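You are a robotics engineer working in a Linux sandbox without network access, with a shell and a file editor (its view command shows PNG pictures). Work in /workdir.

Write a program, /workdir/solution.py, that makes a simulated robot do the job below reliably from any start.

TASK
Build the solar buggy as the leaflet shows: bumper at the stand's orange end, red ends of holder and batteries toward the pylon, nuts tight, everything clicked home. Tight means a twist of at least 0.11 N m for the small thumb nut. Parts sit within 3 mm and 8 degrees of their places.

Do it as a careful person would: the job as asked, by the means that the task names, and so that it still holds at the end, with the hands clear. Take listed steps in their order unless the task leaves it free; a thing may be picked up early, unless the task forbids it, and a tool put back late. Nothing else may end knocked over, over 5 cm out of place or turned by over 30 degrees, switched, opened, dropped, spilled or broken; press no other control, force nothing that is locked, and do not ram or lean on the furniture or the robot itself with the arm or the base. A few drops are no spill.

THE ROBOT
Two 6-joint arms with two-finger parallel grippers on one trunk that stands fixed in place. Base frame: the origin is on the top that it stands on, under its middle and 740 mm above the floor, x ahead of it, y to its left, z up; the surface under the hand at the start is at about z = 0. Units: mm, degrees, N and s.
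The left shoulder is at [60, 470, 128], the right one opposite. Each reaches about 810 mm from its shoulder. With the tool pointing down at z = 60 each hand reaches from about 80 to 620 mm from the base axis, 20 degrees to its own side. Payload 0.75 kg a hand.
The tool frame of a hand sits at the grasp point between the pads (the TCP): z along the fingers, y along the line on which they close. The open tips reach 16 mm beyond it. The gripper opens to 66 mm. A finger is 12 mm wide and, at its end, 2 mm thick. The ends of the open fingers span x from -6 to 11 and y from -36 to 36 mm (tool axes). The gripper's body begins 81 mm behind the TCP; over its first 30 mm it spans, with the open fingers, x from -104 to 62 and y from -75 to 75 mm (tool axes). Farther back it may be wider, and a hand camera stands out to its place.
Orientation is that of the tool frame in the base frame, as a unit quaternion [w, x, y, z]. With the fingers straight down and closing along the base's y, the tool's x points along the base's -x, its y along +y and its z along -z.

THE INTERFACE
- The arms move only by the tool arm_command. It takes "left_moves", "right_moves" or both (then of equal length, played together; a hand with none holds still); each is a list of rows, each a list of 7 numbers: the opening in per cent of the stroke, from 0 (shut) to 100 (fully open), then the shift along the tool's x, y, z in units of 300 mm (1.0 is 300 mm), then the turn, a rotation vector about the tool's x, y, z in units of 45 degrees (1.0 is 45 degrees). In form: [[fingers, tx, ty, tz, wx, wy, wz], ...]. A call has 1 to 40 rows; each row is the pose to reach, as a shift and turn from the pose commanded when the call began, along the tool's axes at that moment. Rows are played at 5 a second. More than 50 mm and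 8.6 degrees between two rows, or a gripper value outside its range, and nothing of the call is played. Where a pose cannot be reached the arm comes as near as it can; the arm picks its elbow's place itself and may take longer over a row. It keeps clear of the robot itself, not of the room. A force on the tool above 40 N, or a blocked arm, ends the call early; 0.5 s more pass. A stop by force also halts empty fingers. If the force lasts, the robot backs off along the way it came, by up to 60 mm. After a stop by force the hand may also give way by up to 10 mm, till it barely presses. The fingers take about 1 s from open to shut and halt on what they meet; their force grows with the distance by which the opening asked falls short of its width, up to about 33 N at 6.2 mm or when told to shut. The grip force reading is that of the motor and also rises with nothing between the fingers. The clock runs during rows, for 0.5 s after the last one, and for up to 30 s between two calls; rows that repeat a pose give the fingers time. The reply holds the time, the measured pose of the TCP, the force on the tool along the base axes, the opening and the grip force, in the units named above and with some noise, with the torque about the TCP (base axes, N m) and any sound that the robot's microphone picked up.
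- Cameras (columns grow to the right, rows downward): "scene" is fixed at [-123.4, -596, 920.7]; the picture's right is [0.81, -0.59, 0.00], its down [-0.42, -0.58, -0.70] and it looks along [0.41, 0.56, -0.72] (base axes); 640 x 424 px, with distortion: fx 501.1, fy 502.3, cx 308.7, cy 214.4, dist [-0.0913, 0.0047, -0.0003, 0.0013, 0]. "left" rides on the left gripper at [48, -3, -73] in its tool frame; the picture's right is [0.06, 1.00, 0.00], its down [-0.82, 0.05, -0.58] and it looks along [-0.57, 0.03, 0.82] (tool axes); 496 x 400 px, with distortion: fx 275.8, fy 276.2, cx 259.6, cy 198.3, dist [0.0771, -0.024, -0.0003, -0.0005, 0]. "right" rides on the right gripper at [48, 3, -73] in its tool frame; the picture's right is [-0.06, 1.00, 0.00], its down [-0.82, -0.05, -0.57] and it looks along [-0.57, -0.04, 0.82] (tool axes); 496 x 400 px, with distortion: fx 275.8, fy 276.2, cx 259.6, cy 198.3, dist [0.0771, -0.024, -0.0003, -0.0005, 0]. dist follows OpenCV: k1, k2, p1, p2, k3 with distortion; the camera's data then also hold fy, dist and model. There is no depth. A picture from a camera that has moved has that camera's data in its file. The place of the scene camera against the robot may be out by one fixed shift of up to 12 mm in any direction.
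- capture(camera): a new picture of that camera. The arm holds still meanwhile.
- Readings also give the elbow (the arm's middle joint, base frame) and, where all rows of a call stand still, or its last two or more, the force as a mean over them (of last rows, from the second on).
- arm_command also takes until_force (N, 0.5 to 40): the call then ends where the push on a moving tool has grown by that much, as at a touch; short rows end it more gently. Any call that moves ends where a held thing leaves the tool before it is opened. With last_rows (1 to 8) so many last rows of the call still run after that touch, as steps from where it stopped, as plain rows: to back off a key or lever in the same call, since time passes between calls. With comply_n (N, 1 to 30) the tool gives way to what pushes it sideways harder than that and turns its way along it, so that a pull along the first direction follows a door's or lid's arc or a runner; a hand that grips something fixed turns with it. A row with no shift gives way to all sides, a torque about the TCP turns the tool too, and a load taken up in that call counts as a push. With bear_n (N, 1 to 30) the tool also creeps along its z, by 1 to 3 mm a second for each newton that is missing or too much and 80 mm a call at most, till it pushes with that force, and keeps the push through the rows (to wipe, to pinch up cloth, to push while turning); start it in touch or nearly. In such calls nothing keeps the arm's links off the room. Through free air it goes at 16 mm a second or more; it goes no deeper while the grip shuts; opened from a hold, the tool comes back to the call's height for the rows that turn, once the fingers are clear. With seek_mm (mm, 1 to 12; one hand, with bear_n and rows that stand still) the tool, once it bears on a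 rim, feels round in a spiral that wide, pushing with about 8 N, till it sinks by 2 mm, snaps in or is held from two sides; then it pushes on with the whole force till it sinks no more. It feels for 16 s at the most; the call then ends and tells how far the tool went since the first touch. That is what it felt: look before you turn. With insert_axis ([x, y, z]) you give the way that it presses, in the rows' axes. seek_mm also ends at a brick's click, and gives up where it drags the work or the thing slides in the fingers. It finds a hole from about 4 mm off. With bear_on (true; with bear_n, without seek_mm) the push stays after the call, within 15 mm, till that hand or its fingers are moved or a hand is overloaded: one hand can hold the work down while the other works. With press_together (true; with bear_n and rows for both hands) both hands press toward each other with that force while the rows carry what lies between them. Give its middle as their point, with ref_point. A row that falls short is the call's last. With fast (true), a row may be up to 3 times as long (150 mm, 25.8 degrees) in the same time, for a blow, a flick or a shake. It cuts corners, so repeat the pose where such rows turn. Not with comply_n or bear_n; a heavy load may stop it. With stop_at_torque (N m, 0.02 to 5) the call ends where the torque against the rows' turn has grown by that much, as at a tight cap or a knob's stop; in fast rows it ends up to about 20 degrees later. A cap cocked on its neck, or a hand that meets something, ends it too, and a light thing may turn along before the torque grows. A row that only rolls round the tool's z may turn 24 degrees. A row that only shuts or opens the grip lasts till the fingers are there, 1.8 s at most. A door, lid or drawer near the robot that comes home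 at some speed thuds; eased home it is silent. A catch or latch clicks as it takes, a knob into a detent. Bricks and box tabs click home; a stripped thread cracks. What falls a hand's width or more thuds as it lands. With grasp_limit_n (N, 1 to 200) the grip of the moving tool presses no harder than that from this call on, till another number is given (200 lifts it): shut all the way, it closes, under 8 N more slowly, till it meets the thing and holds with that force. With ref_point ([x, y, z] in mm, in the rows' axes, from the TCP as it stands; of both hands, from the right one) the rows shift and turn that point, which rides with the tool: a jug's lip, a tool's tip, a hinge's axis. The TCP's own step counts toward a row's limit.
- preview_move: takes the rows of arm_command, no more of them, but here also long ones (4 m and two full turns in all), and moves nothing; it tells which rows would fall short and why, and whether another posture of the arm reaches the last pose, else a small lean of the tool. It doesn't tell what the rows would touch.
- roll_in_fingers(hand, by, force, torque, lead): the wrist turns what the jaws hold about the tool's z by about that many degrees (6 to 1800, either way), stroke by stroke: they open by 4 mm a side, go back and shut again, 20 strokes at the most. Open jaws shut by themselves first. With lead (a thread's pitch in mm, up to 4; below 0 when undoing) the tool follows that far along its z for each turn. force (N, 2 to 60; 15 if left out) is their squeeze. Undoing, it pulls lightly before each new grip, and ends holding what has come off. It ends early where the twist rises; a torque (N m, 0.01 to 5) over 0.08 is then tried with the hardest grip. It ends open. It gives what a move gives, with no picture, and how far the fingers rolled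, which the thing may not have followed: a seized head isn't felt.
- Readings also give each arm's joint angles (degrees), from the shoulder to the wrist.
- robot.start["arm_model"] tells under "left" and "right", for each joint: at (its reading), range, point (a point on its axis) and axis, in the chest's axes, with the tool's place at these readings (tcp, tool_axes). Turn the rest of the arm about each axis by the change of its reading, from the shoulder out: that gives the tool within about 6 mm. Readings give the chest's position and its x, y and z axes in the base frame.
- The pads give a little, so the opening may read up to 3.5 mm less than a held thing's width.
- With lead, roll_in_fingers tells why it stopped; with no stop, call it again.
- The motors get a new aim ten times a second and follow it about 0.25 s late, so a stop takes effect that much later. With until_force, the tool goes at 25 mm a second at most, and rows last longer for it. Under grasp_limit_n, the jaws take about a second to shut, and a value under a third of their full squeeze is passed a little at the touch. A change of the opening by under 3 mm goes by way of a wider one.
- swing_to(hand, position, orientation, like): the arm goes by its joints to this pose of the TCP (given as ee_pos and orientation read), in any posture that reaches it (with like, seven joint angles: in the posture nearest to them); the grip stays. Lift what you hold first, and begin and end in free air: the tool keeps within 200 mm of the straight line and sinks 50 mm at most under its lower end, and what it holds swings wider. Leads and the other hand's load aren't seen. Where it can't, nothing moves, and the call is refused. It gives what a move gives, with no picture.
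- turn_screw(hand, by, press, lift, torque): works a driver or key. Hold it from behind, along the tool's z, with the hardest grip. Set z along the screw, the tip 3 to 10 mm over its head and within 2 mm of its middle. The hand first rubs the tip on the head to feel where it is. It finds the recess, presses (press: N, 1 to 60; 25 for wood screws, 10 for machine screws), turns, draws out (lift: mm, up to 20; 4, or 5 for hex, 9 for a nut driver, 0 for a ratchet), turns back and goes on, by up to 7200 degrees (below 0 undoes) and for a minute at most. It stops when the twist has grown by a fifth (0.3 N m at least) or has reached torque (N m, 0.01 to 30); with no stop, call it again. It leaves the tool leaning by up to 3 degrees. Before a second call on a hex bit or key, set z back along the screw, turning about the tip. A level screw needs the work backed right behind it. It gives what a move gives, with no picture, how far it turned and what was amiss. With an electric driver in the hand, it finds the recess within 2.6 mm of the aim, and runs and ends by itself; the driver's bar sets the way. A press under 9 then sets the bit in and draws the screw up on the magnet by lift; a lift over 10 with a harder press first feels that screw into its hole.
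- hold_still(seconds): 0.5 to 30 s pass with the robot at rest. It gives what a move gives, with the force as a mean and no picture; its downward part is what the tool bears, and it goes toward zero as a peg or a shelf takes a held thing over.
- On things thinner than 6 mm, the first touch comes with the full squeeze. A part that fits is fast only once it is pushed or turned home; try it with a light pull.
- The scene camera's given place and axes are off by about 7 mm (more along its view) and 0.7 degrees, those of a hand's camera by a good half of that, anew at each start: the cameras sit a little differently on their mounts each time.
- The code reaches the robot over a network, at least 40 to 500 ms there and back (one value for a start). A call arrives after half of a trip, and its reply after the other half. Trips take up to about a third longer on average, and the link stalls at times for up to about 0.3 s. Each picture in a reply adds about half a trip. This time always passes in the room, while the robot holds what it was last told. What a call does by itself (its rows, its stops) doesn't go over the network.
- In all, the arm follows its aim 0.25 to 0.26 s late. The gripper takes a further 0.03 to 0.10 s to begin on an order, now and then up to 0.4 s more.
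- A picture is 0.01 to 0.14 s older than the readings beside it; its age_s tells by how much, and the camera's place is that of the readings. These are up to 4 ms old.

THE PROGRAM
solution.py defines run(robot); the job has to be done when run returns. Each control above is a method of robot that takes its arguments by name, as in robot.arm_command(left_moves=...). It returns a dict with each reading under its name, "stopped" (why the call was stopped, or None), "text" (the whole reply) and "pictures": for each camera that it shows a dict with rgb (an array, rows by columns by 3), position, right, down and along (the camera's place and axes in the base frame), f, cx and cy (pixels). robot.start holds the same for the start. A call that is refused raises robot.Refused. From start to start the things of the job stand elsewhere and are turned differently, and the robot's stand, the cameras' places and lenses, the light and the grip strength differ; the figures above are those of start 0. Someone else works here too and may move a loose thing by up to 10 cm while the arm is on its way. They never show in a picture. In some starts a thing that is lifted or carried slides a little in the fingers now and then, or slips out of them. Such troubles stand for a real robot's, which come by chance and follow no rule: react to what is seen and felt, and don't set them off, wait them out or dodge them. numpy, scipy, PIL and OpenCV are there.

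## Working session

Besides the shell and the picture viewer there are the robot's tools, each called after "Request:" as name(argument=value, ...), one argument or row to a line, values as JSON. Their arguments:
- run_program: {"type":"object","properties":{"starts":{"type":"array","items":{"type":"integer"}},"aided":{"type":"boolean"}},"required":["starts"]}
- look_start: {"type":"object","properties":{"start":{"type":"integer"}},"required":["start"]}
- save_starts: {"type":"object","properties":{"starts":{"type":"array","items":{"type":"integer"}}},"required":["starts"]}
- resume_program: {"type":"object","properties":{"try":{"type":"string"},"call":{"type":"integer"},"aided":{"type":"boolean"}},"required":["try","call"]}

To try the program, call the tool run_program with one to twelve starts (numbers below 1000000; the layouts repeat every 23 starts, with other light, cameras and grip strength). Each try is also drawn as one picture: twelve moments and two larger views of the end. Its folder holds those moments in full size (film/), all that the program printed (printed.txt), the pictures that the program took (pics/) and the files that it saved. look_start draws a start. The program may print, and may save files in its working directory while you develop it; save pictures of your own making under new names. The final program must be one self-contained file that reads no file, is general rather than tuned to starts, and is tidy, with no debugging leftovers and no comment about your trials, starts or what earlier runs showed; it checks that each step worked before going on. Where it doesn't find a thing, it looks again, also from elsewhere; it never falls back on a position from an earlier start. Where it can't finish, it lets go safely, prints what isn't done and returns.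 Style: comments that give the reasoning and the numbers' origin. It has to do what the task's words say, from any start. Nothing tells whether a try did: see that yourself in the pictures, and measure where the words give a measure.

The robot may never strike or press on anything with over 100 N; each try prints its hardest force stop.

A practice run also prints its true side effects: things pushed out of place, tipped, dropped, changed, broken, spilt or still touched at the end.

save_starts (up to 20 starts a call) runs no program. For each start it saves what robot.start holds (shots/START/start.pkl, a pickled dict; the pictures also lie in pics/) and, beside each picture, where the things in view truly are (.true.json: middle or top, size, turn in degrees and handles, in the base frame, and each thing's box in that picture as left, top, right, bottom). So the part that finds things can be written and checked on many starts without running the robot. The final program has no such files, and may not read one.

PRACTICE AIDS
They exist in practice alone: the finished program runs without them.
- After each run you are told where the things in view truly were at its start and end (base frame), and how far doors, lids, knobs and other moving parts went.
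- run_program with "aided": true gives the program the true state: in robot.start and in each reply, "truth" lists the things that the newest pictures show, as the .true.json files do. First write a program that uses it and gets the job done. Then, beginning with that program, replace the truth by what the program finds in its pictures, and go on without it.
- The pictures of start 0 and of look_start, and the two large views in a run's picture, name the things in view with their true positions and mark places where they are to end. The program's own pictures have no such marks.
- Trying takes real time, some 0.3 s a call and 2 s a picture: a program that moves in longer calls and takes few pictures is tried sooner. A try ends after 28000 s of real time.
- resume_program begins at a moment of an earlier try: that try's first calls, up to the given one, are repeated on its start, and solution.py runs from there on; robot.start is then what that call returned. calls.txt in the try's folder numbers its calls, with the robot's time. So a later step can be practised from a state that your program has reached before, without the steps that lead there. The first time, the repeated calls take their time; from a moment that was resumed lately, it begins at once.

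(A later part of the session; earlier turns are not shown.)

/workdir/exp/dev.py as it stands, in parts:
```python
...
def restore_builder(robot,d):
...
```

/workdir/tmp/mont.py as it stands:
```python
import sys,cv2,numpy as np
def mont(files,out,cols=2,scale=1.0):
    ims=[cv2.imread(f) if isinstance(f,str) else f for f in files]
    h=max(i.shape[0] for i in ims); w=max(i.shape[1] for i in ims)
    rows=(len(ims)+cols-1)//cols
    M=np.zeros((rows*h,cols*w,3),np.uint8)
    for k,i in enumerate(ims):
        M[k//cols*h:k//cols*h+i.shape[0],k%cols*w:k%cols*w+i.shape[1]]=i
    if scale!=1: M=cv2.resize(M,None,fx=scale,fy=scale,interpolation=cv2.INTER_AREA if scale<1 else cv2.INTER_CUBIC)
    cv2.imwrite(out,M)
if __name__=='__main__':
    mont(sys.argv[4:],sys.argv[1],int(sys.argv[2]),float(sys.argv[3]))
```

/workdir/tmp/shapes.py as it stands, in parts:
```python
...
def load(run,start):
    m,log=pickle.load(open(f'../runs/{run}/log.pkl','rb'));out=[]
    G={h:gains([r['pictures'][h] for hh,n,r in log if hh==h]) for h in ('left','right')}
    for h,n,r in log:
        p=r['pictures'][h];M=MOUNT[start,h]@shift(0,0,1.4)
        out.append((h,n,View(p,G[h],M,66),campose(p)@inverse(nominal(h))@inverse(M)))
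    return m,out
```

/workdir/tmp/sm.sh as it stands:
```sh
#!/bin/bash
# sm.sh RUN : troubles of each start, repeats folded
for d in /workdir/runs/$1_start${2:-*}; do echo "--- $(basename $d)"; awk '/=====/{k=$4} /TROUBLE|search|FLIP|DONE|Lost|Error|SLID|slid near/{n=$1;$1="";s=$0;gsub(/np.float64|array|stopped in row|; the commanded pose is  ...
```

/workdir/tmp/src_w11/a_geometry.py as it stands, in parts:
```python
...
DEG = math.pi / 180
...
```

Request:
run_program(
  starts=[46,48,49,51,54,55,58,61],
)

```text
start 46: the program ran to its end; ended at 2290 s after 1036 calls; force stops 0; side effects: none; picture: runs/034_start46/film.png
truly, at the start (base frame, mm): buggy chassis middle [131.0, -4.0, 28.0], turned -106.0 degrees; wheel axle middle [457.0, -68.0, 22.0], turned 79.0 degrees; wheel axle middle [236.0, 334.0, 22.0], turned 5.0 degrees; panel spacer middle [381.0, -124.0, 18.0], turned -143.0 degrees; panel spacer middle [363.0, -348.0, 18.0], turned 139.0 degrees; roof panel middle [475.0, -174.0, 14.0], turned -101.0 degrees; buggy motor middle [311.0, -315.0, 8.0], turned -155.0 degrees; axle keeper middle [239.0, 150.0, 5.0], turned -107.0 degrees; axle keeper middle [463.0, 409.0, 5.0], turned -172.0 degrees; bumper middle [392.0, 253.0, 7.0], turned -142.0 degrees; twin cell holder middle [485.0, 143.0, 9.0], turned 113.0 degrees; solar battery middle [470.0, 45.0, 7.0], turned -18.0 degrees; solar battery middle [351.0, 157.0, 7.0], turned -68.0 degrees; switch block middle [530.0, -280.0, 9.0], turned -120.0 degrees; small thumb nut middle [261.0, -95.0, 7.0], turned -117.0 degrees; small thumb nut middle [371.0, -201.0, 7.0], turned -34.0 degrees
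truly, at the end (base frame, mm): buggy chassis middle [335.0, -10.0, 48.0], turned -90.0 degrees; wheel axle middle [336.0, -96.0, 31.0], turned 90.0 degrees; wheel axle middle [335.0, 86.0, 31.0], turned -90.0 degrees; roof panel middle [335.0, -8.0, 62.0], turned 90.0 degrees; axle keeper middle [335.0, -96.0, 43.0], turned 90.0 degrees; axle keeper middle [335.0, 86.0, 43.0], turned -90.0 degrees; bumper middle [335.0, -118.0, 31.0], turned 91.0 degrees; twin cell holder middle [335.0, -8.0, 33.0], turned -90.0 degrees; solar battery middle [320.0, -8.0, 34.0], turned -90.0 degrees; small thumb nut middle [335.0, -50.0, 70.0], turned 42.0 degrees; small thumb nut middle [335.0, 34.0, 70.0], turned -81.0 degrees; motor pylon middle [335.0, 58.0, 58.0], turned 90.0 degrees; saddle clip middle [335.0, 58.0, 94.0], turned 90.0 degrees; pusher propeller middle [335.0, 81.0, 92.0], turned -180.0 degrees; blue scoop middle [344.0, 376.0, 26.0], turned -90.0 degrees; ball bearing middle [270.0, 410.0, 4.0], turned -90.0 degrees
the switch isn't where it was; trying again

start 48: the program ran to its end; ended at 231 s after 97 calls; force stops 0; side effects: none; picture: runs/034_start48/film.png
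truly, at the start (base frame, mm): buggy chassis middle [397.0, 23.0, 28.0], turned -89.0 degrees; wheel axle middle [250.0, 204.0, 22.0], turned -55.0 degrees; wheel axle middle [84.0, 263.0, 22.0], turned 97.0 degrees; panel spacer middle [215.0, -131.0, 18.0], turned -77.0 degrees; panel spacer middle [390.0, -268.0, 18.0], turned 128.0 degrees; roof panel middle [442.0, -172.0, 14.0], turned -88.0 degrees; buggy motor middle [375.0, -184.0, 8.0], turned 177.0 degrees; axle keeper middle [85.0, 45.0, 5.0], turned -107.0 degrees; axle keeper middle [564.0, 254.0, 5.0], turned -41.0 degrees; bumper middle [367.0, 262.0, 7.0], turned -176.0 degrees; twin cell holder middle [440.0, 190.0, 9.0], turned -90.0 degrees; solar battery middle [491.0, 244.0, 7.0], turned 94.0 degrees; solar battery middle [210.0, 38.0, 7.0], turned 8.0 degrees; switch block middle [120.0, -90.0, 9.0], turned -74.0 degrees; small thumb nut middle [226.0, -181.0, 7.0], turned -36.0 degrees; small thumb nut middle [222.0, -254.0, 7.0], turned -157.0 degrees
truly, at the end (base frame, mm): buggy chassis middle [397.0, 23.0, 28.0], turned -89.0 degrees; wheel axle middle [250.0, 204.0, 22.0], turned -55.0 degrees; wheel axle middle [84.0, 263.0, 22.0], turned 97.0 degrees; panel spacer middle [215.0, -131.0, 18.0], turned -77.0 degrees; panel spacer middle [390.0, -268.0, 18.0], turned 128.0 degrees; roof panel middle [442.0, -172.0, 14.0], turned -88.0 degrees; buggy motor middle [375.0, -184.0, 8.0], turned 177.0 degrees; axle keeper middle [85.0, 45.0, 5.0], turned -107.0 degrees; axle keeper middle [564.0, 254.0, 5.0], turned -41.0 degrees; bumper middle [367.0, 262.0, 7.0], turned -176.0 degrees; twin cell holder middle [440.0, 190.0, 9.0], turned -90.0 degrees; solar battery middle [491.0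, 244.0, 7.0], turned 94.0 degrees; solar battery middle [210.0, 38.0, 7.0], turned 8.0 degrees; switch block middle [120.0, -90.0, 9.0], turned -74.0 degrees; small thumb nut middle [226.0, -181.0, 7.0], turned -36.0 degrees; small thumb nut middle [222.0, -254.0, 7.0], turned -157.0 degrees

start 49: the program ran to its end; ended at 2128 s after 939 calls; force stops 0; side effects: none; picture: runs/034_start49/film.png
truly, at the start (base frame, mm): buggy chassis middle [206.0, -108.0, 28.0], turned -90.0 degrees; wheel axle middle [427.0, -36.0, 22.0], turned -94.0 degrees; wheel axle middle [187.0, 209.0, 22.0], turned -65.0 degrees; panel spacer middle [192.0, -283.0, 18.0], turned 176.0 degrees; panel spacer middle [368.0, -469.0, 18.0], turned 171.0 degrees; roof panel middle [486.0, -224.0, 14.0], turned -86.0 degrees; buggy motor middle [358.0, -355.0, 8.0], turned 172.0 degrees; axle keeper middle [226.0, 112.0, 5.0], turned -92.0 degrees; axle keeper middle [546.0, 317.0, 5.0], turned -119.0 degrees; bumper middle [319.0, 217.0, 7.0], turned -127.0 degrees; twin cell holder middle [614.0, 224.0, 9.0], turned -168.0 degrees; solar battery middle [406.0, 145.0, 7.0], turned 32.0 degrees; solar battery middle [474.0, 81.0, 7.0], turned 77.0 degrees; switch block middle [264.0, -258.0, 9.0], turned -92.0 degrees; small thumb nut middle [360.0, -227.0, 7.0], turned -74.0 degrees; small thumb nut middle [312.0, -271.0, 7.0], turned -54.0 degrees
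truly, at the end (base frame, mm): buggy chassis middle [335.0, -60.0, 48.0], turned -90.0 degrees; wheel axle middle [335.0, -146.0, 31.0], turned -89.0 degrees; wheel axle middle [334.0, 36.0, 31.0], turned 90.0 degrees; panel spacer middle [334.0, -16.0, 42.0], turned 40.0 degrees; roof panel middle [334.0, -58.0, 62.0], turned 90.0 degrees; buggy motor middle [334.0, 11.0, 92.0], turned 180.0 degrees; axle keeper middle [335.0, -146.0, 43.0], turned -90.0 degrees; axle keeper middle [334.0, 36.0, 43.0], turned 90.0 degrees; bumper middle [335.0, -168.0, 31.0], turned -90.0 degrees; twin cell holder middle [335.0, -58.0, 33.0], turned -91.0 degrees; solar battery middle [320.0, -58.0, 35.0], turned -90.0 degrees; small thumb nut middle [335.0, -100.0, 70.0], turned 119.0 degrees; small thumb nut middle [335.0, -16.0, 70.0], turned 121.0 degrees; motor pylon middle [335.0, 8.0, 58.0], turned 90.0 degrees; saddle clip middle [335.0, 8.0, 94.0], turned -89.0 degrees; pusher propeller middle [334.0, 31.0, 92.0], turned -1.0 degrees
the axle isn't where it was; trying again

start 51: the program ran to its end; ended at 1728 s after 804 calls; force stops 2, the hardest at 40 N; side effects: none; picture: runs/034_start51/film.png
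truly, at the start (base frame, mm): buggy chassis middle [471.0, 47.0, 28.0], turned -85.0 degrees; wheel axle middle [235.0, 3.0, 22.0], turned 150.0 degrees; wheel axle middle [142.0, 148.0, 22.0], turned -158.0 degrees; panel spacer middle [267.0, -322.0, 18.0], turned 59.0 degrees; panel spacer middle [240.0, -230.0, 18.0], turned 174.0 degrees; roof panel middle [485.0, -138.0, 14.0], turned -90.0 degrees; buggy motor middle [389.0, -258.0, 8.0], turned 177.0 degrees; axle keeper middle [503.0, 423.0, 5.0], turned 35.0 degrees; axle keeper middle [291.0, 335.0, 5.0], turned -40.0 degrees; bumper middle [385.0, 276.0, 7.0], turned -105.0 degrees; twin cell holder middle [492.0, 230.0, 9.0], turned -103.0 degrees; solar battery middle [369.0, 212.0, 7.0], turned -152.0 degrees; solar battery middle [273.0, 246.0, 7.0], turned 74.0 degrees; switch block middle [349.0, -147.0, 9.0], turned 99.0 degrees; small thumb nut middle [378.0, -194.0, 7.0], turned -135.0 degrees; small thumb nut middle [280.0, -243.0, 7.0], turned -86.0 degrees
truly, at the end (base frame, mm): buggy chassis middle [100.0, 179.0, 28.0], turned -31.0 degrees; wheel axle middle [170.0, 137.0, 22.0], turned -30.0 degrees; wheel axle middle [16.0, 230.0, 22.0], turned 151.0 degrees; panel spacer middle [267.0, -322.0, 18.0], turned 59.0 degrees; panel spacer middle [240.0, -230.0, 18.0], turned 174.0 degrees; roof panel middle [485.0, -138.0, 14.0], turned -90.0 degrees; buggy motor middle [389.0, -258.0, 8.0], turned 177.0 degrees; axle keeper middle [197.0, 126.0, 18.0], turned -152.0 degrees; axle keeper middle [148.0, -54.0, 5.0], turned -27.0 degrees; switch block middle [349.0, -147.0, 9.0], turned 99.0 degrees; small thumb nut middle [378.0, -194.0, 7.0], turned -135.0 degrees; small thumb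 nut middle [280.0, -243.0, 7.0], turned -86.0 degrees; motor pylon middle [282.0, -171.0, 34.0], turned 61.0 degrees; saddle clip middle [401.0, 46.0, 10.0], turned 109.0 degrees; pusher propeller middle [501.0, -264.0, 7.0], turned 26.0 degrees; blue scoop middle [344.0, 426.0, 26.0], turned -90.0 degrees
the buggy can't be made out; trying again
stopped in row 10 (left hand): the force on the tool passed its limit at 40 N (the readings are from after the stop); the commanded pose is now the measured one; trying again
stopped in row 12 (left hand): the force on the tool passed its limit at 40 N (the readings are from after the stop); the commanded pose is now the measured one; trying again
the buggy can't be made out; trying again
the buggy can't be made out; trying again
the buggy can't be made out; trying again
the buggy can't be made out; trying again
the buggy can't be made out; trying again
the buggy can't be made out; trying again
the buggy can't be made out; trying again
the buggy can't be made out; trying again
the buggy can't be made out; trying again
the buggy can't be made out; trying again
the buggy can't be made out; trying again
the buggy can't be made out; trying again
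the buggy can't be made out; trying again
the buggy can't be made out; trying again
the buggy can't be made out; trying again
the buggy can't be made out; trying again
the buggy can't be made out; trying again
the buggy can't be made out; trying again
the buggy can't be made out; trying again
the buggy can't be made out; trying again
the buggy can't be made out; trying again
the buggy can't be made out; trying again

start 54: the program ran to its end; ended at 2301 s after 1020 calls; force stops 0; side effects: none; picture: runs/034_start54/film.png
truly, at the start (base frame, mm): buggy chassis middle [438.0, -101.0, 28.0], turned -95.0 degrees; wheel axle middle [179.0, -164.0, 22.0], turned 49.0 degrees; wheel axle middle [233.0, 47.0, 22.0], turned -27.0 degrees; panel spacer middle [332.0, -150.0, 18.0], turned 46.0 degrees; roof panel middle [443.0, -295.0, 14.0], turned -96.0 degrees; buggy motor middle [367.0, -293.0, 8.0], turned 151.0 degrees; axle keeper middle [113.0, 111.0, 5.0], turned 5.0 degrees; axle keeper middle [78.0, -92.0, 5.0], turned 137.0 degrees; bumper middle [239.0, 145.0, 7.0], turned -157.0 degrees; twin cell holder middle [367.0, 98.0, 9.0], turned -96.0 degrees; solar battery middle [420.0, 260.0, 7.0], turned -7.0 degrees; solar battery middle [529.0, 210.0, 7.0], turned -152.0 degrees; switch block middle [210.0, -437.0, 9.0], turned -131.0 degrees; small thumb nut middle [283.0, -295.0, 7.0], turned -146.0 degrees; small thumb nut middle [300.0, -463.0, 7.0], turned -172.0 degrees; motor pylon middle [267.0, -350.0, 34.0], turned 170.0 degrees
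truly, at the end (base frame, mm): buggy chassis middle [285.0, -110.0, 48.0], turned -90.0 degrees; wheel axle middle [286.0, -196.0, 31.0], turned -90.0 degrees; wheel axle middle [286.0, -13.0, 31.0], turned -90.0 degrees; panel spacer middle [332.0, -150.0, 18.0], turned 46.0 degrees; panel spacer middle [235.0, -301.0, 18.0], turned 177.0 degrees; roof panel middle [443.0, -295.0, 14.0], turned -96.0 degrees; buggy motor middle [367.0, -293.0, 8.0], turned 151.0 degrees; axle keeper middle [285.0, -14.0, 43.0], turned -90.0 degrees; axle keeper middle [285.0, -196.0, 43.0], turned 90.0 degrees; bumper middle [285.0, -218.0, 31.0], turned -90.0 degrees; twin cell holder middle [367.0, 98.0, 9.0], turned -96.0 degrees; solar battery middle [420.0, 260.0, 7.0], turned -7.0 degrees; solar battery middle [529.0, 210.0, 7.0], turned -152.0 degrees; switch block middle [210.0, -437.0, 9.0], turned -131.0 degrees; small thumb nut middle [283.0, -295.0, 7.0], turned -146.0 degrees; small thumb nut middle [300.0, -463.0, 7.0], turned -172.0 degrees
the bumper isn't where it was; trying again
the fingers missed the switch; trying again
the fingers missed the switch; trying again
the fingers missed the switch; trying again
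the fingers missed the switch; trying again
the fingers missed the switch; trying again
the fingers missed the switch; trying again
the fingers missed the switch; trying again
the fingers missed the switch; trying again
the fingers missed the switch; trying again
the fingers missed the switch; trying again
the fingers missed the switch; trying again
the fingers missed the switch; trying again
the fingers missed the switch; trying again
the fingers missed the switch; trying again
the fingers missed the switch; trying again
the fingers missed the switch; trying again
the fingers missed the switch; trying again
the fingers missed the switch; trying again
the fingers missed the switch; trying again
the fingers missed the switch; trying again
the fingers missed the switch; trying again
the fingers missed the switch; trying again
the fingers missed the switch; trying again
the fingers missed the switch; trying again
the fingers missed the switch; trying again

start 55: the program ran to its end; ended at 1826 s after 841 calls; force stops 0; side effects: none; picture: runs/034_start55/film.png
truly, at the start (base frame, mm): buggy chassis middle [455.0, -10.0, 28.0], turned -90.0 degrees; wheel axle middle [175.0, 138.0, 22.0], turned -105.0 degrees; wheel axle middle [503.0, 166.0, 22.0], turned 173.0 degrees; panel spacer middle [527.0, -308.0, 18.0], turned -2.0 degrees; panel spacer middle [263.0, 145.0, 18.0], turned 54.0 degrees; roof panel middle [500.0, -220.0, 14.0], turned -89.0 degrees; buggy motor middle [411.0, -290.0, 8.0], turned 175.0 degrees; axle keeper middle [232.0, -75.0, 5.0], turned 109.0 degrees; axle keeper middle [391.0, 328.0, 5.0], turned 90.0 degrees; bumper middle [336.0, 263.0, 7.0], turned -24.0 degrees; twin cell holder middle [423.0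, 175.0, 9.0], turned 111.0 degrees; solar battery middle [392.0, 89.0, 7.0], turned -50.0 degrees; solar battery middle [561.0, 360.0, 7.0], turned 114.0 degrees; switch block middle [177.0, -204.0, 9.0], turned 19.0 degrees; small thumb nut middle [226.0, -127.0, 7.0], turned -153.0 degrees; small thumb nut middle [273.0, -160.0, 7.0], turned -153.0 degrees
truly, at the end (base frame, mm): buggy chassis middle [335.0, -10.0, 48.0], turned -90.0 degrees; wheel axle middle [334.0, -97.0, 31.0], turned 90.0 degrees; wheel axle middle [334.0, 86.0, 31.0], turned -90.0 degrees; panel spacer middle [334.0, 33.0, 42.0], turned -170.0 degrees; roof panel middle [335.0, -8.0, 62.0], turned 90.0 degrees; buggy motor middle [334.0, 61.0, 92.0], turned -180.0 degrees; axle keeper middle [335.0, 86.0, 43.0], turned -90.0 degrees; bumper middle [335.0, -118.0, 31.0], turned -90.0 degrees; twin cell holder middle [335.0, -8.0, 33.0], turned -90.0 degrees; small thumb nut middle [335.0, -50.0, 70.0], turned 7.0 degrees; small thumb nut middle [335.0, 34.0, 70.0], turned 158.0 degrees; motor pylon middle [335.0, 58.0, 58.0], turned 90.0 degrees; saddle clip middle [335.0, 58.0, 94.0], turned 90.0 degrees; pusher propeller middle [334.0, 81.0, 92.0], turned -180.0 degrees; blue scoop middle [344.0, 376.0, 26.0], turned -90.0 degrees; ball bearing middle [270.0, 410.0, 4.0], turned -90.0 degrees
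the axle isn't where it was; trying again

start 58: the program ran to its end; ended at 2028 s after 892 calls; force stops 0; side effects: none; picture: runs/034_start58/film.png
truly, at the start (base frame, mm): buggy chassis middle [462.0, -9.0, 28.0], turned -89.0 degrees; wheel axle middle [183.0, 72.0, 22.0], turned 91.0 degrees; wheel axle middle [119.0, 181.0, 22.0], turned -108.0 degrees; panel spacer middle [362.0, -269.0, 18.0], turned -145.0 degrees; roof panel middle [480.0, -199.0, 14.0], turned -91.0 degrees; buggy motor middle [367.0, -319.0, 8.0], turned -174.0 degrees; axle keeper middle [325.0, 183.0, 5.0], turned -172.0 degrees; axle keeper middle [288.0, 293.0, 5.0], turned -154.0 degrees; bumper middle [352.0, 277.0, 7.0], turned -16.0 degrees; twin cell holder middle [472.0, 164.0, 9.0], turned 90.0 degrees; solar battery middle [630.0, 350.0, 7.0], turned 93.0 degrees; solar battery middle [136.0, 269.0, 7.0], turned 59.0 degrees; small thumb nut middle [247.0, -181.0, 7.0], turned -99.0 degrees; small thumb nut middle [403.0, -258.0, 7.0], turned -164.0 degrees; motor pylon middle [400.0, -177.0, 34.0], turned -167.0 degrees; saddle clip middle [481.0, -386.0, 10.0], turned -92.0 degrees
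truly, at the end (base frame, mm): buggy chassis middle [335.0, -10.0, 48.0], turned -90.0 degrees; wheel axle middle [335.0, -96.0, 31.0], turned 90.0 degrees; wheel axle middle [336.0, 86.0, 31.0], turned 90.0 degrees; roof panel middle [335.0, -8.0, 62.0], turned 90.0 degrees; buggy motor middle [335.0, 61.0, 92.0], turned 179.0 degrees; axle keeper middle [335.0, -96.0, 43.0], turned -90.0 degrees; axle keeper middle [335.0, 86.0, 43.0], turned 90.0 degrees; bumper middle [335.0, -118.0, 31.0], turned -90.0 degrees; twin cell holder middle [335.0, -8.0, 33.0], turned -90.0 degrees; solar battery middle [320.0, -8.0, 34.0], turned -90.0 degrees; small thumb nut middle [335.0, 34.0, 70.0], turned -111.0 degrees; motor pylon middle [335.0, 58.0, 58.0], turned 89.0 degrees; saddle clip middle [335.0, 58.0, 94.0], turned -90.0 degrees; pusher propeller middle [335.0, 81.0, 92.0], turned 179.0 degrees; blue scoop middle [344.0, 376.0, 26.0], turned -90.0 degrees; ball bearing middle [270.0, 410.0, 4.0], turned -90.0 degrees
the axle isn't where it was; trying again
stopped in row 14 (left hand): the held thing left the tool; the commanded pose is now the measured one; trying again

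start 61: the program ran to its end; ended at 1710 s after 814 calls; force stops 0; side effects: none; picture: runs/034_start61/film.png
truly, at the start (base frame, mm): buggy chassis middle [472.0, -50.0, 28.0], turned -90.0 degrees; wheel axle middle [182.0, 51.0, 22.0], turned 7.0 degrees; wheel axle middle [192.0, 320.0, 22.0], turned 107.0 degrees; panel spacer middle [266.0, -77.0, 18.0], turned 8.0 degrees; panel spacer middle [187.0, -127.0, 18.0], turned 12.0 degrees; roof panel middle [467.0, -251.0, 14.0], turned -83.0 degrees; buggy motor middle [397.0, -327.0, 8.0], turned -176.0 degrees; axle keeper middle [333.0, 190.0, 5.0], turned -159.0 degrees; axle keeper middle [215.0, -45.0, 5.0], turned 145.0 degrees; bumper middle [382.0, 251.0, 7.0], turned -80.0 degrees; twin cell holder middle [433.0, 144.0, 9.0], turned -60.0 degrees; solar battery middle [394.0, 4.0, 7.0], turned 54.0 degrees; solar battery middle [485.0, 320.0, 7.0], turned -16.0 degrees; switch block middle [237.0, -130.0, 9.0], turned 134.0 degrees; small thumb nut middle [263.0, -236.0, 7.0], turned 59.0 degrees; small thumb nut middle [250.0, -432.0, 7.0], turned 87.0 degrees
truly, at the end (base frame, mm): buggy chassis middle [335.0, -60.0, 48.0], turned -90.0 degrees; wheel axle middle [336.0, -147.0, 31.0], turned -90.0 degrees; wheel axle middle [335.0, 36.0, 31.0], turned -90.0 degrees; panel spacer middle [335.0, -16.0, 42.0], turned 98.0 degrees; roof panel middle [335.0, -58.0, 62.0], turned -90.0 degrees; buggy motor middle [334.0, 12.0, 92.0], turned -180.0 degrees; axle keeper middle [335.0, 36.0, 43.0], turned 91.0 degrees; axle keeper middle [335.0, -146.0, 43.0], turned 90.0 degrees; bumper middle [335.0, -168.0, 31.0], turned 90.0 degrees; twin cell holder middle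 [335.0, -58.0, 33.0], turned -90.0 degrees; solar battery middle [320.0, -58.0, 34.0], turned -89.0 degrees; small thumb nut middle [335.0, -100.0, 70.0], turned -86.0 degrees; small thumb nut middle [335.0, -16.0, 70.0], turned -64.0 degrees; motor pylon middle [335.0, 8.0, 58.0], turned 90.0 degrees; saddle clip middle [335.0, 8.0, 94.0], turned -90.0 degrees; pusher propeller middle [334.0, 31.0, 92.0], turned 0.0 degrees
the pylon isn't where it was; trying again
```

```bash
cd /workdir; cat tmp/lg.sh; echo ---48; tail -n 25 runs/034_start48/log.txt | cut -c1-220; echo; bash tmp/sm.sh 034; grep -l pop runs/034_*/log.txt; grep -h peck runs/034_*/log.txt | cut -c1-100
```

```text
#!/bin/bash
# lg.sh RUN_start FROMSTEP [TOSTEP] [extra filter]
awk -v a="$2" -v b="${3:-99}" '/=====/{k=$3} k>=a&&k<=b' /workdir/runs/$1/log.txt | grep -v -E "travel|steady|opened|at grasp| base |${4:-zzzz}" | sed 's/stopped in row//;s/; the commanded.*//;s/np.float64//g;s/  */ /g' | cut -c1-${W:-130}
---48
96 candidate [  0.28 -57.35  53.  ] [(np.float64(0.16), 91, np.float64(-7.0), np.float64(-55.0), np.float64(43.0))]
96 candidate [  0.28 -57.35  53.  ] [(np.float64(0.23), 87, np.float64(-15.0), np.float64(-49.0), np.float64(43.0))]
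96 candidate [  0.28 -57.35  53.  ] [(np.float64(0.12), 87, np.float64(2.0), np.float64(-54.0), np.float64(43.0))]
96 candidate [  0.28 -57.35  53.  ] [(np.float64(0.08), 105, np.float64(-4.0), np.float64(-54.0), np.float64(43.0))]
96 candidate [35.28 72.65  3.  ] [(np.float64(0.02), 99, np.float64(2.0), np.float64(72.0), np.float64(19.0))]
96 candidate [35.28 72.65  3.  ] [(np.float64(0.02), 64, np.float64(60.0), np.float64(74.0), np.float64(13.0))]
96 candidate [35.28 72.65  3.  ] [(np.float64(0.03), 109, np.float64(33.0), np.float64(95.0), np.float64(17.0))]
96 candidate [35.28 72.65  3.  ] [(np.float64(0.17), 85, np.float64(32.0), np.float64(69.0), np.float64(4.0))]
96 candidate [35.28 72.65  3.  ] [(np.float64(0.0), 60, np.float64(38.0), np.float64(70.0), np.float64(27.0))]
96 search pylon 0.23 (array([-15., -49.,  43.]), 87, False)
96 Traceback (most recent call last):
  File "solution.py", line 2719, in run
    b.perform(step);save(len(b.built))
    ~~~~~~~~~^^^^^^
  File "solution.py", line 2634, in perform
    presses, troubled = presses + 1 if self.advance(step, presses < 2) else 0, False
                                       ~~~~~~~~~~~~^^^^^^^^^^^^^^^^^^^
  File "solution.py", line 2613, in advance
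    self.search(kind, self.last_seen)
    ~~~~~~~~~~~^^^^^^^^^^^^^^^^^^^^^^
  File "solution.py", line 2168, in search
    raise Lost("the %s is nowhere to be seen" % kind.name)
<run_path>.Lost: the pylon is nowhere to be seen

96 travel 1 -1.00

--- 034_start46
337 switch  TROUBLE the switch isn't where it was [ 525.99 -285.86 81.82]
354 switch  search switch 0.74 (([ 444., -269., 9.]), 0, True)
1035 propeller  DONE t 2286 real 1854 MB 326
--- 034_start48
96 chassis  search pylon 0.23 (([-15., -49., 43.]), 87, False)
self.search(kind, chassis  self.last_seen)
File chassis  "solution.py", line 2168, in search
raise chassis  Lost("the %s is nowhere to be seen" % kind.name)
<run_path>.Lost: chassis  the pylon is nowhere to be seen
--- 034_start49
106 axle  TROUBLE the axle isn't where it was [426.12 -37.89 90.68]
123 axle  search axle 0.72 (([479., -73., 22.]), 0, True)
519 panel  SLID [0.75] 540 [0.04 0.06 1.01] [-0.71 0.01 0.04]
938 propeller  DONE t 2123 real 1768 MB 325
--- 034_start51
112 axle  SLID [0.56] 158 [ 0.64 -0.43 -0.04] [-0.25 1.23 0.9 ]
143 keeper  slid near the seat
145 keeper  SLID [0.89] 57 [ 0.04 -0.01 -0.49] [-0.52 -3.81 -0.19]
145 keeper  TROUBLE the buggy can't be made out [329.98 -47.33 77.77]
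150 keeper  TROUBLE 10 (left hand): the force on the tool passed its limit at 40 N (the readings are from after the stop) [17
155 keeper  TROUBLE 12 (left hand): the force on the tool passed its limit at 40 N (the readings are from after the stop) [17
158 keeper  SLID [0.9 0.91 0.9 0.64] 56 [ 0.71 0.06 -2.55] [-0.37 1.46 -0.17]
181 keeper  search keeper 0.86 (([199., 124., 18.]), 27, False)
194 keeper  TROUBLE the buggy can't be made out [330.19 -47.37 84.67]
241 keeper  search keeper 0.90 (([148., -59., 5.]), 0, True)
319 keeper  search keeper 0.94 (([130., -57., 5.]), 0, True)
550 keeper  search keeper 0.89 (([149., -60., 5.]), 0, True)
565 keeper  SLID [0.89 0.89 0.54 0.73] 72 [-0.08 -0.02 2.54] [ 0.15 -0.3 -0.08]
623 keeper  SLID [0.89 0.89 0.5 0.57] 73 [-0.11 -0.02 3.16] [-0.2 -2.22 0.28]
643 keeper  SLID [0.89] 74 [-0.04 -0.04 1.73] [ 0.07 -0.23 -0.21]
raise keeper  Lost("the %s couldn't be fitted" % step.kind.name)
<run_path>.Lost: keeper  the keeper couldn't be fitted
--- 034_start54
177 bumper  TROUBLE the bumper isn't where it was [208.65 126.88 64.1 ]
195 bumper  search bumper 0.95 (([171., 187., 7.]), 0, True)
250 switch  TROUBLE the fingers missed the switch [ 218.68 -435.54 42.14]
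269 switch  search switch 0.78 (([ 215., -438., 9.]), 0, True)
282 switch  TROUBLE the fingers missed the switch [ 217.67 -435.47 44.37]
301 switch  search switch 0.75 (([ 215., -438., 9.]), 0, True)
raise switch  Lost("the %s couldn't be fitted" % step.kind.name)
<run_path>.Lost: switch  the switch couldn't be fitted
--- 034_start55
105 axle  SLID [0.61] 208 [ 0.3 -0.19 3.12] [0.07 0.29 0.53]
138 axle  TROUBLE the axle isn't where it was [509.86 169.45 92.36]
157 axle  search axle 0.65 (([506., 115., 22.]), 0, True)
169 axle  SLID [0.6] 161 [-0.28 0.02 2.88] [-0.02 0.23 0.52]
840 propeller  DONE t 1821 real 1547 MB 327
--- 034_start58
116 axle  TROUBLE the axle isn't where it was [123.43 181.12 89.87]
137 axle  search axle 0.71 (([130., 81., 22.]), 0, True)
191 keeper  SLID [0.9] 81 [ 0.05 -0.02 2.72] [ 0.04 0.31 -0.08]
773 motor  SLID [0.67] 136 [0.04 0.07 0.81] [ 0.32 -0.61 0. ]
837 propeller  TROUBLE 14 (left hand): the held thing left the tool [191.7 100.09 56.16]
856 propeller  search propeller 0.82 (([150., 76., 6.]), 0, True)
891 propeller  DONE t 2022 real 1682 MB 324
--- 034_start61
665 pylon  TROUBLE the pylon isn't where it was [ 396.08 -253.11 123.75]
682 pylon  search pylon 0.66 (([ 396., -256., 34.]), 0, True)
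813 propeller  DONE t 1704 real 1490 MB 325
runs/034_start51/log.txt
1008 peck [0. 0.] [ 1.61  4.52 -0.38] 11.30 
1016 peck [0. 0.] [ 1.91  4.31 -0.32] 15.31 
1024 peck [-0.37  0.34] [1.13 4.48 0.62] 14.61 
1030 peck [ 0.06 -0.7 ] [0.64 0.87 0.79] 3.21 
933 peck [0. 0.] [-0.02  0.79 -0.22] 4.01 
835 peck [0. 0.] [-0.04  1.38  0.1 ] 2.89 
878 peck [0. 0.] [ 1.55  4.57 -0.89] 13.41 
886 peck [0. 0.] [-0.04  0.89  0.09] 3.01 
805 peck [0. 0.] [ 2.12  4.51 -0.57] 14.28 
808 peck [0. 0.] [0.03 0.83 0.08] 4.95 
```

```bash
cd /workdir; awk '$1>=118 && $1<=160' runs/034_start51/log.txt | cut -c1-200; cat tmp/z1.py; ls runs/034_start51/pics | head -60 | tr '\n' ' '
```

```text
119 opened [ 0.41 -0.42 -0.11] 17.40
121 base 0.72 643 [ 0.21 -0.1  -0.07] [0.01 0.07 0.16]
121 ===== 3 keeper t 250 real 243
121 plan keeper left seat 3.39 [504.73 423.12] [337.06 -47.27] 36 36 [10. 10.] [ 0.    5.8  17.18]
121 travel 1 -0.10
123 hover 0.96 0.95 66 [-0.86 -0.75  1.12]
125 hover 0.94 0.93 88 [0.   0.04 1.1 ]
130 at grasp [ 0.28  0.58 -0.9 ]
131 shut 22.90 24 [0.19 0.9  0.26]
133 in hand [0.9  0.91 0.91 0.91 0.66] 59 [ 0.36 -0.04  0.  ] [ 0.43 -0.3   0.  ]
133 carry [38. 63. 48. 46. 45. 83. 85.]
136 steady
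136 base 0.72 514 [0.74 0.23 0.34] [ 0.09  0.33 -0.03]
138    ! snap 
143 slid near the seat
145 SLID [0.89] 57 [ 0.04 -0.01 -0.49] [-0.52 -3.81 -0.19]
145 base 0.16 479 [ 0.71 -1.09 -0.13] [-0.9   0.   -0.91]
145 TROUBLE the buggy can't be made out [329.98 -47.33  77.77]
146 carry [91. 82. 60. 39. 38. 37. 42.]
148 steady
150    !  stopped in row 10 (left hand): the force on the tool passed its limit at 40 N (the readings are from after the stop); the commanded pose is now the me
150 TROUBLE stopped in row 10 (left hand): the force on the tool passed its limit at 40 N (the readings are from after the stop); the commanded pose is now the measured one [172.08 128.93  43.76]
151 carry [60. 42. 37. 37. 37. 36. 42.]
153 steady
155    !  stopped in row 12 (left hand): the force on the tool passed its limit at 40 N (the readings are from after the stop); the commanded pose is now the me
155 TROUBLE stopped in row 12 (left hand): the force on the tool passed its limit at 40 N (the readings are from after the stop); the commanded pose is now the measured one [172.8  126.96  41.27]
156 carry [58. 40. 37. 37. 37. 36. 42.]
158 SLID [0.9  0.91 0.9  0.64] 56 [ 0.71  0.06 -2.55] [-0.37  1.46 -0.17]
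160 put down [ -0.43   9.2  -13.17]
from core import *
# z1.py run n1 n2 ... : in-hand fit and base fit overlays
b,R=runrecs(sys.argv[1]);ims=[];R=[r for r in R if r["shot"]]
for n in map(int,sys.argv[2:]):
    rs=[r for r in R if r['n']==n];s=rs[0]['shot'];kind=ALLK[rs[0]['kind']];items=[]
    held=[r['held'] for r in rs if 'held' in r];fr=[r['frame'] for r in rs if 'frame' in r]
    hs=[(kind.solid,inverse(s.arm.mount)@held[0])] if held else []
    if held: items.append(hs[0])
    if fr: items.append((assembly(rs[0]['built']),inverse(s.camera())@fr[0],hs))
    for r in rs:
        if 'thing' in r: items.append((kind.solid,inverse(s.camera())@r['thing']))
    ims.append(draw(s.view,items,pad=int(os.environ.get('PAD',35)),size=int(os.environ.get('SZ',420)),text=str(n)))
mont(ims,'m.png',int(os.environ.get('NC',3)))
000_left.json 000_left.png 000_right.json 000_right.png 000_scene.json 000_scene.png 007_left.json 007_left.png 009_left.json 009_left.png 012_left.json 012_left.png 014_left.json 014_left.png 016_left.json 016_left.png 019_left.json 019_left.png 022_left.json 022_left.png 024_left.json 024_left.png 026_left.json 026_left.png 029_left.json 029_left.png 031_left.json 031_left.png 035_right.json 035_right.png 037_right.json 037_right.png 040_right.json 040_right.png 042_right.json 042_right.png 044_right.json 044_right.png 047_right.json 047_right.png 050_right.json 050_right.png 052_right.json 052_right.png 054_right.json 054_right.png 057_right.json 057_right.png 059_right.json 059_right.png 064_left.json 064_left.png 066_left.json 066_left.png 075_left.json 075_left.png 079_left.json 079_left.png 086_left.json 086_left.png 
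```

```bash
cd /workdir; awk '$1>=236 && $1<=284' runs/034_start54/log.txt | grep -v candidate | cut -c1-200; grep -v candidate runs/034_start48/log.txt | head -20 | cut -c1-600
```

```text
237 base 0.68 334 [-0.46  0.78  0.03] [ 0.34 -0.13  0.02]
237 ===== 6 switch t 503 real 437
237 plan switch right seat 3.71 [ 214.34 -439.68] [ 291.79 -171.43] 34 34 [0. 0.] [ 3.6  0.  24.5]
237 travel 2 -0.10
240 hover 0.91 0.79 60 [1.24 1.92 0.38]
242 hover 0.92 0.81 87 [0.09 0.09 0.45]
249 at grasp [  0.18  -1.27 -17.95]
250 shut 0.00 22 [  0.02  -0.85 -17.19]
250 TROUBLE the fingers missed the switch [ 218.68 -435.54   42.14]
251 travel 2 -0.10
254 travel 1 -0.10
256 travel 1 -0.10
258 travel 1 -0.10
260 travel 1 -0.10
263 travel 1 -0.10
265 travel 1 -0.10
267 travel 1 -0.10
269 search switch 0.78 (array([ 215., -438.,    9.]), 0, True)
269 plan switch right seat 3.67 [ 214.8  -438.07] [ 291.79 -171.43] 34 34 [0. 0.] [-3.6  0.  24.5]
269 travel 2 -0.10
272 hover 0.90 0.80 58 [0.69 0.19 0.45]
274 hover 0.92 0.81 87 [0.19 0.15 0.34]
281 at grasp [  0.48  -0.26 -20.43]
282 shut 0.00 22 [  0.59   0.   -19.53]
282 TROUBLE the fingers missed the switch [ 217.67 -435.47   44.37]
283 travel 2 -0.10
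50 ring battery 0.17
50 chart [('chassis', 402, 24), ('axle', 252, 205), ('axle', 85, 264), ('panel', 448, -170), ('propeller', 465, -386), ('keeper', 568, 257), ('keeper', 88, 45), ('holder', 443, 192), ('battery', 213, 38), ('battery', 494, 247), ('bumper', 370, 264), ('spacer', 219, -131), ('spacer', 396, -267), ('nut', 231, -181), ('nut', 227, -254), ('clip', 274, -235), ('switch', 123, -90), ('motor', 380, -187)]
50 ===== 0 chassis t 97 real 147
50 travel 1 -0.10
52 travel 1 -0.10
54 travel 1 -0.10
56 travel 1 -0.10
58 travel 1 -0.10
60 travel 1 -0.10
62 travel 1 -0.10
64 travel 1 -0.10
66 travel 1 -0.10
68 travel 1 -0.10
70 travel 1 -0.10
72 travel 1 -0.10
73 travel 1 -0.54
75 travel 1 -0.10
77 travel 1 -0.10
79 travel 1 -0.10
81 travel 1 -0.10
```

```bash
cd /workdir; grep -A4 -E "^#(13[4-9]|14[0-6]) " runs/034_start51/raw.txt | cut -c1-260 | grep -v "^--" | head -50; cd tmp; export OMP_NUM_THREADS=1; python3 z1.py 034_start51 136 143 145
```

```text
#134 arm_command {} [('left_moves', 36, [0.0, 0.991, 1.047, -0.022, 0.189, 0.041, -2.227])]
time_s: 284.1
left_ee_pos: [374.0, 18.6, 88.2]
left_orientation: [0.022, 0.933, 0.35, 0.08]
left_force: [-4.6, 8.8, -2.1]
#135 arm_command {} [('left_moves', 9, [0.0, -0.245, 0.076, -0.007, -0.026, 0.055, 0.971])]
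time_s: 286.5
left_ee_pos: [333.6, -48.6, 84.2]
left_orientation: [-0.009, 0.994, -0.026, 0.106]
left_force: [-4.9, 13.9, -2.2]
#137 arm_command {} [('left_moves', 11, [0.0, -0.038, -0.002, 0.113, 0.025, -0.011, 0.014])]
time_s: 289.6
left_ee_pos: [335.0, -46.5, 60.3]
left_orientation: [-0.015, 0.993, -0.03, 0.111]
left_force: [-1.1, 7.7, 8.5]
#138 arm_command {} [('left_moves', 11, [0.0, -0.011, 0.005, -0.012, -0.014, -0.002, 0.001])]
time_s: 292.4
left_ee_pos: [330.2, -47.4, 54.6]
left_orientation: [-0.014, 0.994, -0.03, 0.109]
left_force: [4.1, -4.3, 3.0]
#139 arm_command {} [('left_moves', 11, [0.0, 0.005, -0.001, -0.02, -0.002, 0.001, 0.001])]
time_s: 295.2
left_ee_pos: [330.0, -47.7, 58.2]
left_orientation: [-0.013, 0.994, -0.032, 0.107]
left_force: [6.1, -8.6, 9.0]
#140 arm_command {} [('left_moves', 11, [0.0, 0.003, 0.0, -0.008, -0.002, 0.005, -0.001])]
time_s: 298.1
left_ee_pos: [329.8, -48.0, 60.9]
left_orientation: [-0.013, 0.994, -0.03, 0.106]
left_force: [1.8, -0.1, -0.5]
#141 arm_command {} [('left_moves', 11, [0.0, 0.002, 0.0, -0.001, -0.004, 0.005, 0.001])]
time_s: 300.9
left_ee_pos: [329.1, -47.8, 61.4]
left_orientation: [-0.012, 0.993, -0.03, 0.109]
left_force: [1.7, -2.2, 0.4]
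#142 arm_command {} [('left_moves', 11, [0.0, 0.003, -0.0, -0.002, -0.002, 0.002, -0.0])]
time_s: 303.7
left_ee_pos: [329.3, -49.3, 61.5]
left_orientation: [-0.01, 0.993, -0.031, 0.11]
left_force: [2.6, -5.6, 5.1]
#144 arm_command {} [('left_moves', 9, [0.0, 0.045, -0.006, -0.147, -0.053, 0.024, -0.014])]
time_s: 306.3
left_ee_pos: [329.6, -47.0, 76.8]
left_orientation: [-0.011, 0.994, -0.033, 0.104]
left_force: [0.0, 1.1, -5.1]
#146 arm_command {} [('left_moves', 6, [0.0, -0.015, -0.005, 0.037, 0.048, -0.032, 0.015])]
time_s: 308.5
left_ee_pos: [328.6, -46.4, 90.0]
left_orientation: [-0.013, 0.994, -0.033, 0.102]
left_force: [0.6, -1.3, -0.4]
```

View /workdir/tmp/m.png

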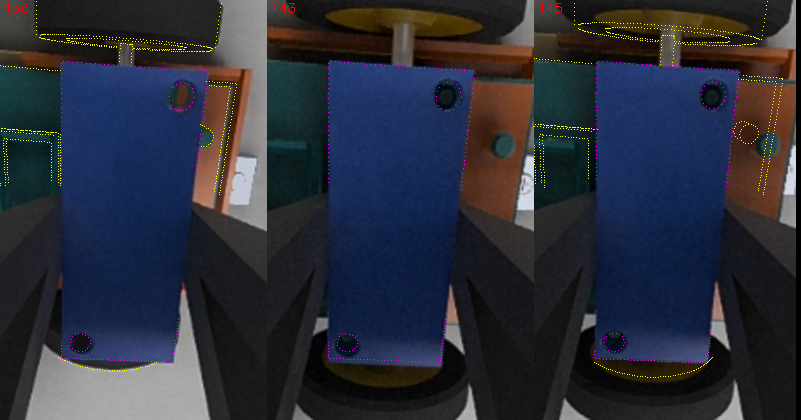

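```bash
cd /workdir; awk '/^#/{n=substr($1,2)+0} n>=131&&n<=140' runs/034_start51/raw.txt | grep -E "^#|left_(ee|joint|force)|heard|short|reach|row" | cut -c1-200
```

```text
#131 arm_command {'grasp_limit_n': 200} [('left_moves', 3, [0.0, 0.0, 0.0, 0.0, 0.0, 0.0, 0.0])]
left_ee_pos: [498.1, 426.5, 15.6]
left_force: [-2.8, 1.0, 2.3]
left_joint angles: [2.7, 23.1, 0.0, 100.9, 8.5, 51.1, 117.1]
#132 arm_command {} [('left_moves', 7, [0.0, 0.027, -0.017, -0.131, 0.037, 0.022, -0.004])]
left_ee_pos: [497.1, 425.8, 35.6]
left_force: [-0.9, 0.2, -3.9]
left_joint angles: [2.7, 21.1, 0.0, 99.6, 8.3, 54.7, 117.4]
#134 arm_command {} [('left_moves', 36, [0.0, 0.991, 1.047, -0.022, 0.189, 0.041, -2.227])]
left_ee_pos: [374.0, 18.6, 88.2]
left_force: [-4.6, 8.8, -2.1]
left_joint angles: [58.3, 39.5, 0.0, 57.5, -8.7, 78.9, -79.2]
#135 arm_command {} [('left_moves', 9, [0.0, -0.245, 0.076, -0.007, -0.026, 0.055, 0.971])]
left_ee_pos: [333.6, -48.6, 84.2]
left_force: [-4.9, 13.9, -2.2]
left_joint angles: [66.1, 50.8, 0.0, 37.8, -11.6, 87.2, -116.8]
#137 arm_command {} [('left_moves', 11, [0.0, -0.038, -0.002, 0.113, 0.025, -0.011, 0.014])]
left_ee_pos: [335.0, -46.5, 60.3]
left_force: [-1.1, 7.7, 8.5]
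left_joint angles: [66.2, 50.9, 0.0, 42.1, -12.4, 83.2, -116.3]
#138 arm_command {} [('left_moves', 11, [0.0, -0.011, 0.005, -0.012, -0.014, -0.002, 0.001])]
left_ee_pos: [330.2, -47.4, 54.6]
left_force: [4.1, -4.3, 3.0]
left_joint angles: [66.5, 50.6, 0.0, 43.9, -12.1, 81.7, -115.7]
heard: snap
#139 arm_command {} [('left_moves', 11, [0.0, 0.005, -0.001, -0.02, -0.002, 0.001, 0.001])]
left_ee_pos: [330.0, -47.7, 58.2]
left_force: [6.1, -8.6, 9.0]
left_joint angles: [66.4, 50.5, 0.0, 43.2, -11.8, 82.4, -116.1]
#140 arm_command {} [('left_moves', 11, [0.0, 0.003, 0.0, -0.008, -0.002, 0.005, -0.001])]
left_ee_pos: [329.8, -48.0, 60.9]
left_force: [1.8, -0.1, -0.5]
left_joint angles: [66.5, 50.6, 0.0, 42.6, -11.8, 83.0, -116.0]
```

```bash
cd /workdir; awk '/^#/{n=substr($1,2)+0} n>=238&&n<=250' runs/034_start54/raw.txt | grep -v -E "^left|^time|^chest|orient|torque|elbow|finger|grip_f" | cut -c1-250; cd tmp; python3 - <<'EOF'
from core import *
b=restore_builder(None,pickle.load(open('/workdir/runs/034_start54/state_6.pkl','rb')))
print(b.arms[1].limits/DEG, b.arms[1].points)
EOF
```

```text
#238 arm_command {} [('right_moves', 16, [51.515, 0.23, -0.075, -0.471, 0.406, -0.319, -2.233])]
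right_ee_pos: [265.2, -232.1, 246.4]
right_force: [-0.3, -2.1, -4.3]
right_joint angles: [49.3, -7.5, 0.0, 95.1, 0.0, 93.9, 36.0]
right joints allow a turn about the tool's z of: [130.0, -210.0]
#239 arm_command {} [('right_moves', 12, [51.515, 0.329, -0.629, 0.584, 0.007, 0.02, -0.83])]
right_ee_pos: [211.3, -436.1, 82.1]
right_force: [3.7, 2.1, 1.3]
right_mean force: [4.56, 2.02, 0.95]
right_joint angles: [13.3, -32.1, 0.0, 148.2, -0.7, 65.4, -37.0]
right joints allow a turn about the tool's z of: [210.0, -130.0]
#241 arm_command {} [('right_moves', 8, [51.515, -0.008, -0.002, 0.123, -0.005, -0.001, 0.022])]
right_ee_pos: [215.4, -436.5, 48.2]
right_force: [0.2, 0.6, 3.4]
right_mean force: [0.12, 0.64, 3.55]
right_joint angles: [12.8, -27.2, 0.0, 152.7, -0.7, 54.9, -36.7]
right joints allow a turn about the tool's z of: [210.0, -60.0]
#243 arm_command {} [('right_moves', 11, [51.515, -0.001, 0.005, 0.023, -0.007, 0.006, -0.005])]
right_ee_pos: [213.8, -436.9, 42.4]
right_force: [-0.6, 0.2, 3.0]
right_joint angles: [12.9, -26.2, 0.0, 153.4, -0.8, 53.6, -36.8]
right hand out of reach, approached as far as the arm can: row 9 (row 9: the arm would meet the robot's body; short by 3.0 mm and 0.0 degrees)
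right joints allow a turn about the tool's z of: [90.0, 0.0]
#244 arm_command {} [('right_moves', 11, [51.515, -0.002, 0.006, 0.008, -0.008, 0.004, 0.001])]
right_ee_pos: [213.6, -435.6, 42.8]
right_force: [0.1, 0.5, 3.5]
right_mean force: [0.09, 0.76, 3.77]
right_joint angles: [13.2, -25.8, 0.0, 153.1, -0.5, 54.0, -36.7]
right joints allow a turn about the tool's z of: [90.0, 0.0]
#245 arm_command {} [('right_moves', 11, [51.515, 0.0, 0.002, 0.008, 0.002, -0.003, 0.002])]
right_ee_pos: [214.4, -437.2, 43.2]
right_force: [0.1, 0.0, 3.7]
right_joint angles: [13.0, -26.1, 0.0, 153.1, -1.0, 54.0, -36.9]
right hand out of reach, approached as far as the arm can: row 9 (row 9: the arm would meet the robot's body; short by 3.0 mm and 0.0 degrees)
right joints allow a turn about the tool's z of: [90.0, 0.0]
#246 arm_command {} [('right_moves', 11, [51.515, -0.003, 0.006, 0.009, -0.006, -0.004, 0.008])]
right_ee_pos: [213.6, -435.5, 43.0]
right_force: [1.0, -1.1, 3.4]
right_mean force: [0.48, -0.11, 3.92]
right_joint angles: [13.2, -26.1, 0.0, 153.2, -0.6, 53.9, -36.8]
right joints allow a turn about the tool's z of: [90.0, 0.0]
#247 arm_command {} [('right_moves', 11, [51.515, -0.0, 0.001, 0.008, -0.001, 0.0, 0.005])]
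right_ee_pos: [214.0, -436.7, 43.2]
right_force: [0.8, -1.4, 3.7]
right_joint angles: [12.9, -26.1, 0.0, 153.2, -0.7, 54.0, -36.9]
right hand out of reach, approached as far as the arm can: row 10 (row 10: the arm would meet the robot's body; short by 3.0 mm and 0.0 degrees)
right joints allow a turn about the tool's z of: [90.0, 0.0]
#248 arm_command {} [('right_moves', 11, [51.515, -0.002, 0.004, 0.009, -0.002, -0.001, 0.002])]
right_ee_pos: [213.8, -436.2, 42.4]
right_force: [0.3, -0.7, 4.1]
right_mean force: [0.11, -0.36, 3.61]
right_joint angles: [13.3, -25.8, 0.0, 153.2, -0.9, 53.7, -36.6]
right joints allow a turn about the tool's z of: [90.0, 0.0]
#249 arm_command {} [('right_moves', 9, [51.515, -0.002, 0.003, 0.059, -0.004, -0.005, 0.007])]
right_ee_pos: [213.6, -436.3, 42.2]
right_force: [0.3, -1.1, 3.6]
right_joint angles: [13.3, -25.8, 0.0, 153.3, -0.9, 53.7, -36.6]
right hand out of reach, approached as far as the arm can: row 2 (row 2: the arm would meet the robot's body; short by 4.0 mm and 0.0 degrees)
right joints allow a turn about the tool's z of: [90.0, 0.0]
#250 arm_command {'grasp_limit_n': 200} [('right_moves', 3, [0.0, 0.0, 0.0, 0.0, 0.0, 0.0, 0.0])]
right_ee_pos: [213.4, -435.8, 41.3]
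right_force: [-1.2, 0.1, 3.4]
right_mean force: [-0.52, -0.68, 3.21]
right_joint angles: [13.4, -25.6, 0.0, 153.3, -0.9, 53.6, -36.1]
right joints allow a turn about the tool's z of: [210.0, -140.0]
[[-175.  175.]
 [-104.   70.]
 [   2.  178.]
 [-175.  175.]
 [-105.  126.]
 [-175.  175.]] [[  59.9 -470.    79.8]
 [  59.9 -470.   127.8]
 [ 111.5 -459.8  429.1]
 [ 307.1 -421.1  444.5]
 [ 404.9 -401.8  452.1]
 [ 403.8 -402.2  347.4]]
```

```bash
cd /workdir; grep -c "out of reach" runs/0[23]*/raw.txt | grep -v ":0"; grep -h "out of reach" runs/0[23]*/raw.txt | sed 's/row [0-9]*//g;s/[0-9.]* mm.*//' | sort | uniq -c; grep -v candidate runs/034_start48/log.txt | grep -v travel | head -8 | cut -c1-300; python3 - <<'EOF'
import json,glob
for f in glob.glob('/workdir/shots/2/pics/*.true.json')[:3]:
    for t in json.load(open(f)):
        if 'pylon' in str(t.get('name')): print(f,t)
EOF
grep -h "chart" runs/0*_start25/log.txt runs/0*_start2/log.txt | grep -o "('pylon'[^)]*)"
```

```text
runs/026_start9/raw.txt:39
runs/034_start46/raw.txt:1
runs/034_start54/raw.txt:101
     39 left hand out of reach, approached as far as the arm can:  (: joint 6 at its end (1 is at the shoulder); short by 
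      1 right hand out of reach, approached as far as the arm can:  (: the arm is stretched; short by 
    101 right hand out of reach, approached as far as the arm can:  (: the arm would meet the robot's body; short by 
50 ring battery 0.17
50 chart [('chassis', 402, 24), ('axle', 252, 205), ('axle', 85, 264), ('panel', 448, -170), ('propeller', 465, -386), ('keeper', 568, 257), ('keeper', 88, 45), ('holder', 443, 192), ('battery', 213, 38), ('battery', 494, 247), ('bumper', 370, 264), ('spacer', 219, -131), ('spacer', 396, -267), ('nu
50 ===== 0 chassis t 97 real 147
96 search pylon 0.23 (array([-15., -49.,  43.]), 87, False)
96 Traceback (most recent call last):
  File "solution.py", line 2719, in run
    b.perform(step);save(len(b.built))
    ~~~~~~~~~^^^^^^
('pylon', 336, -73)Traceback (most recent call last):
  File "<stdin>", line 4, in <module>
AttributeError: 'str' object has no attribute 'get'
grep: runs/0*_start2/log.txt: No such file or directory
```

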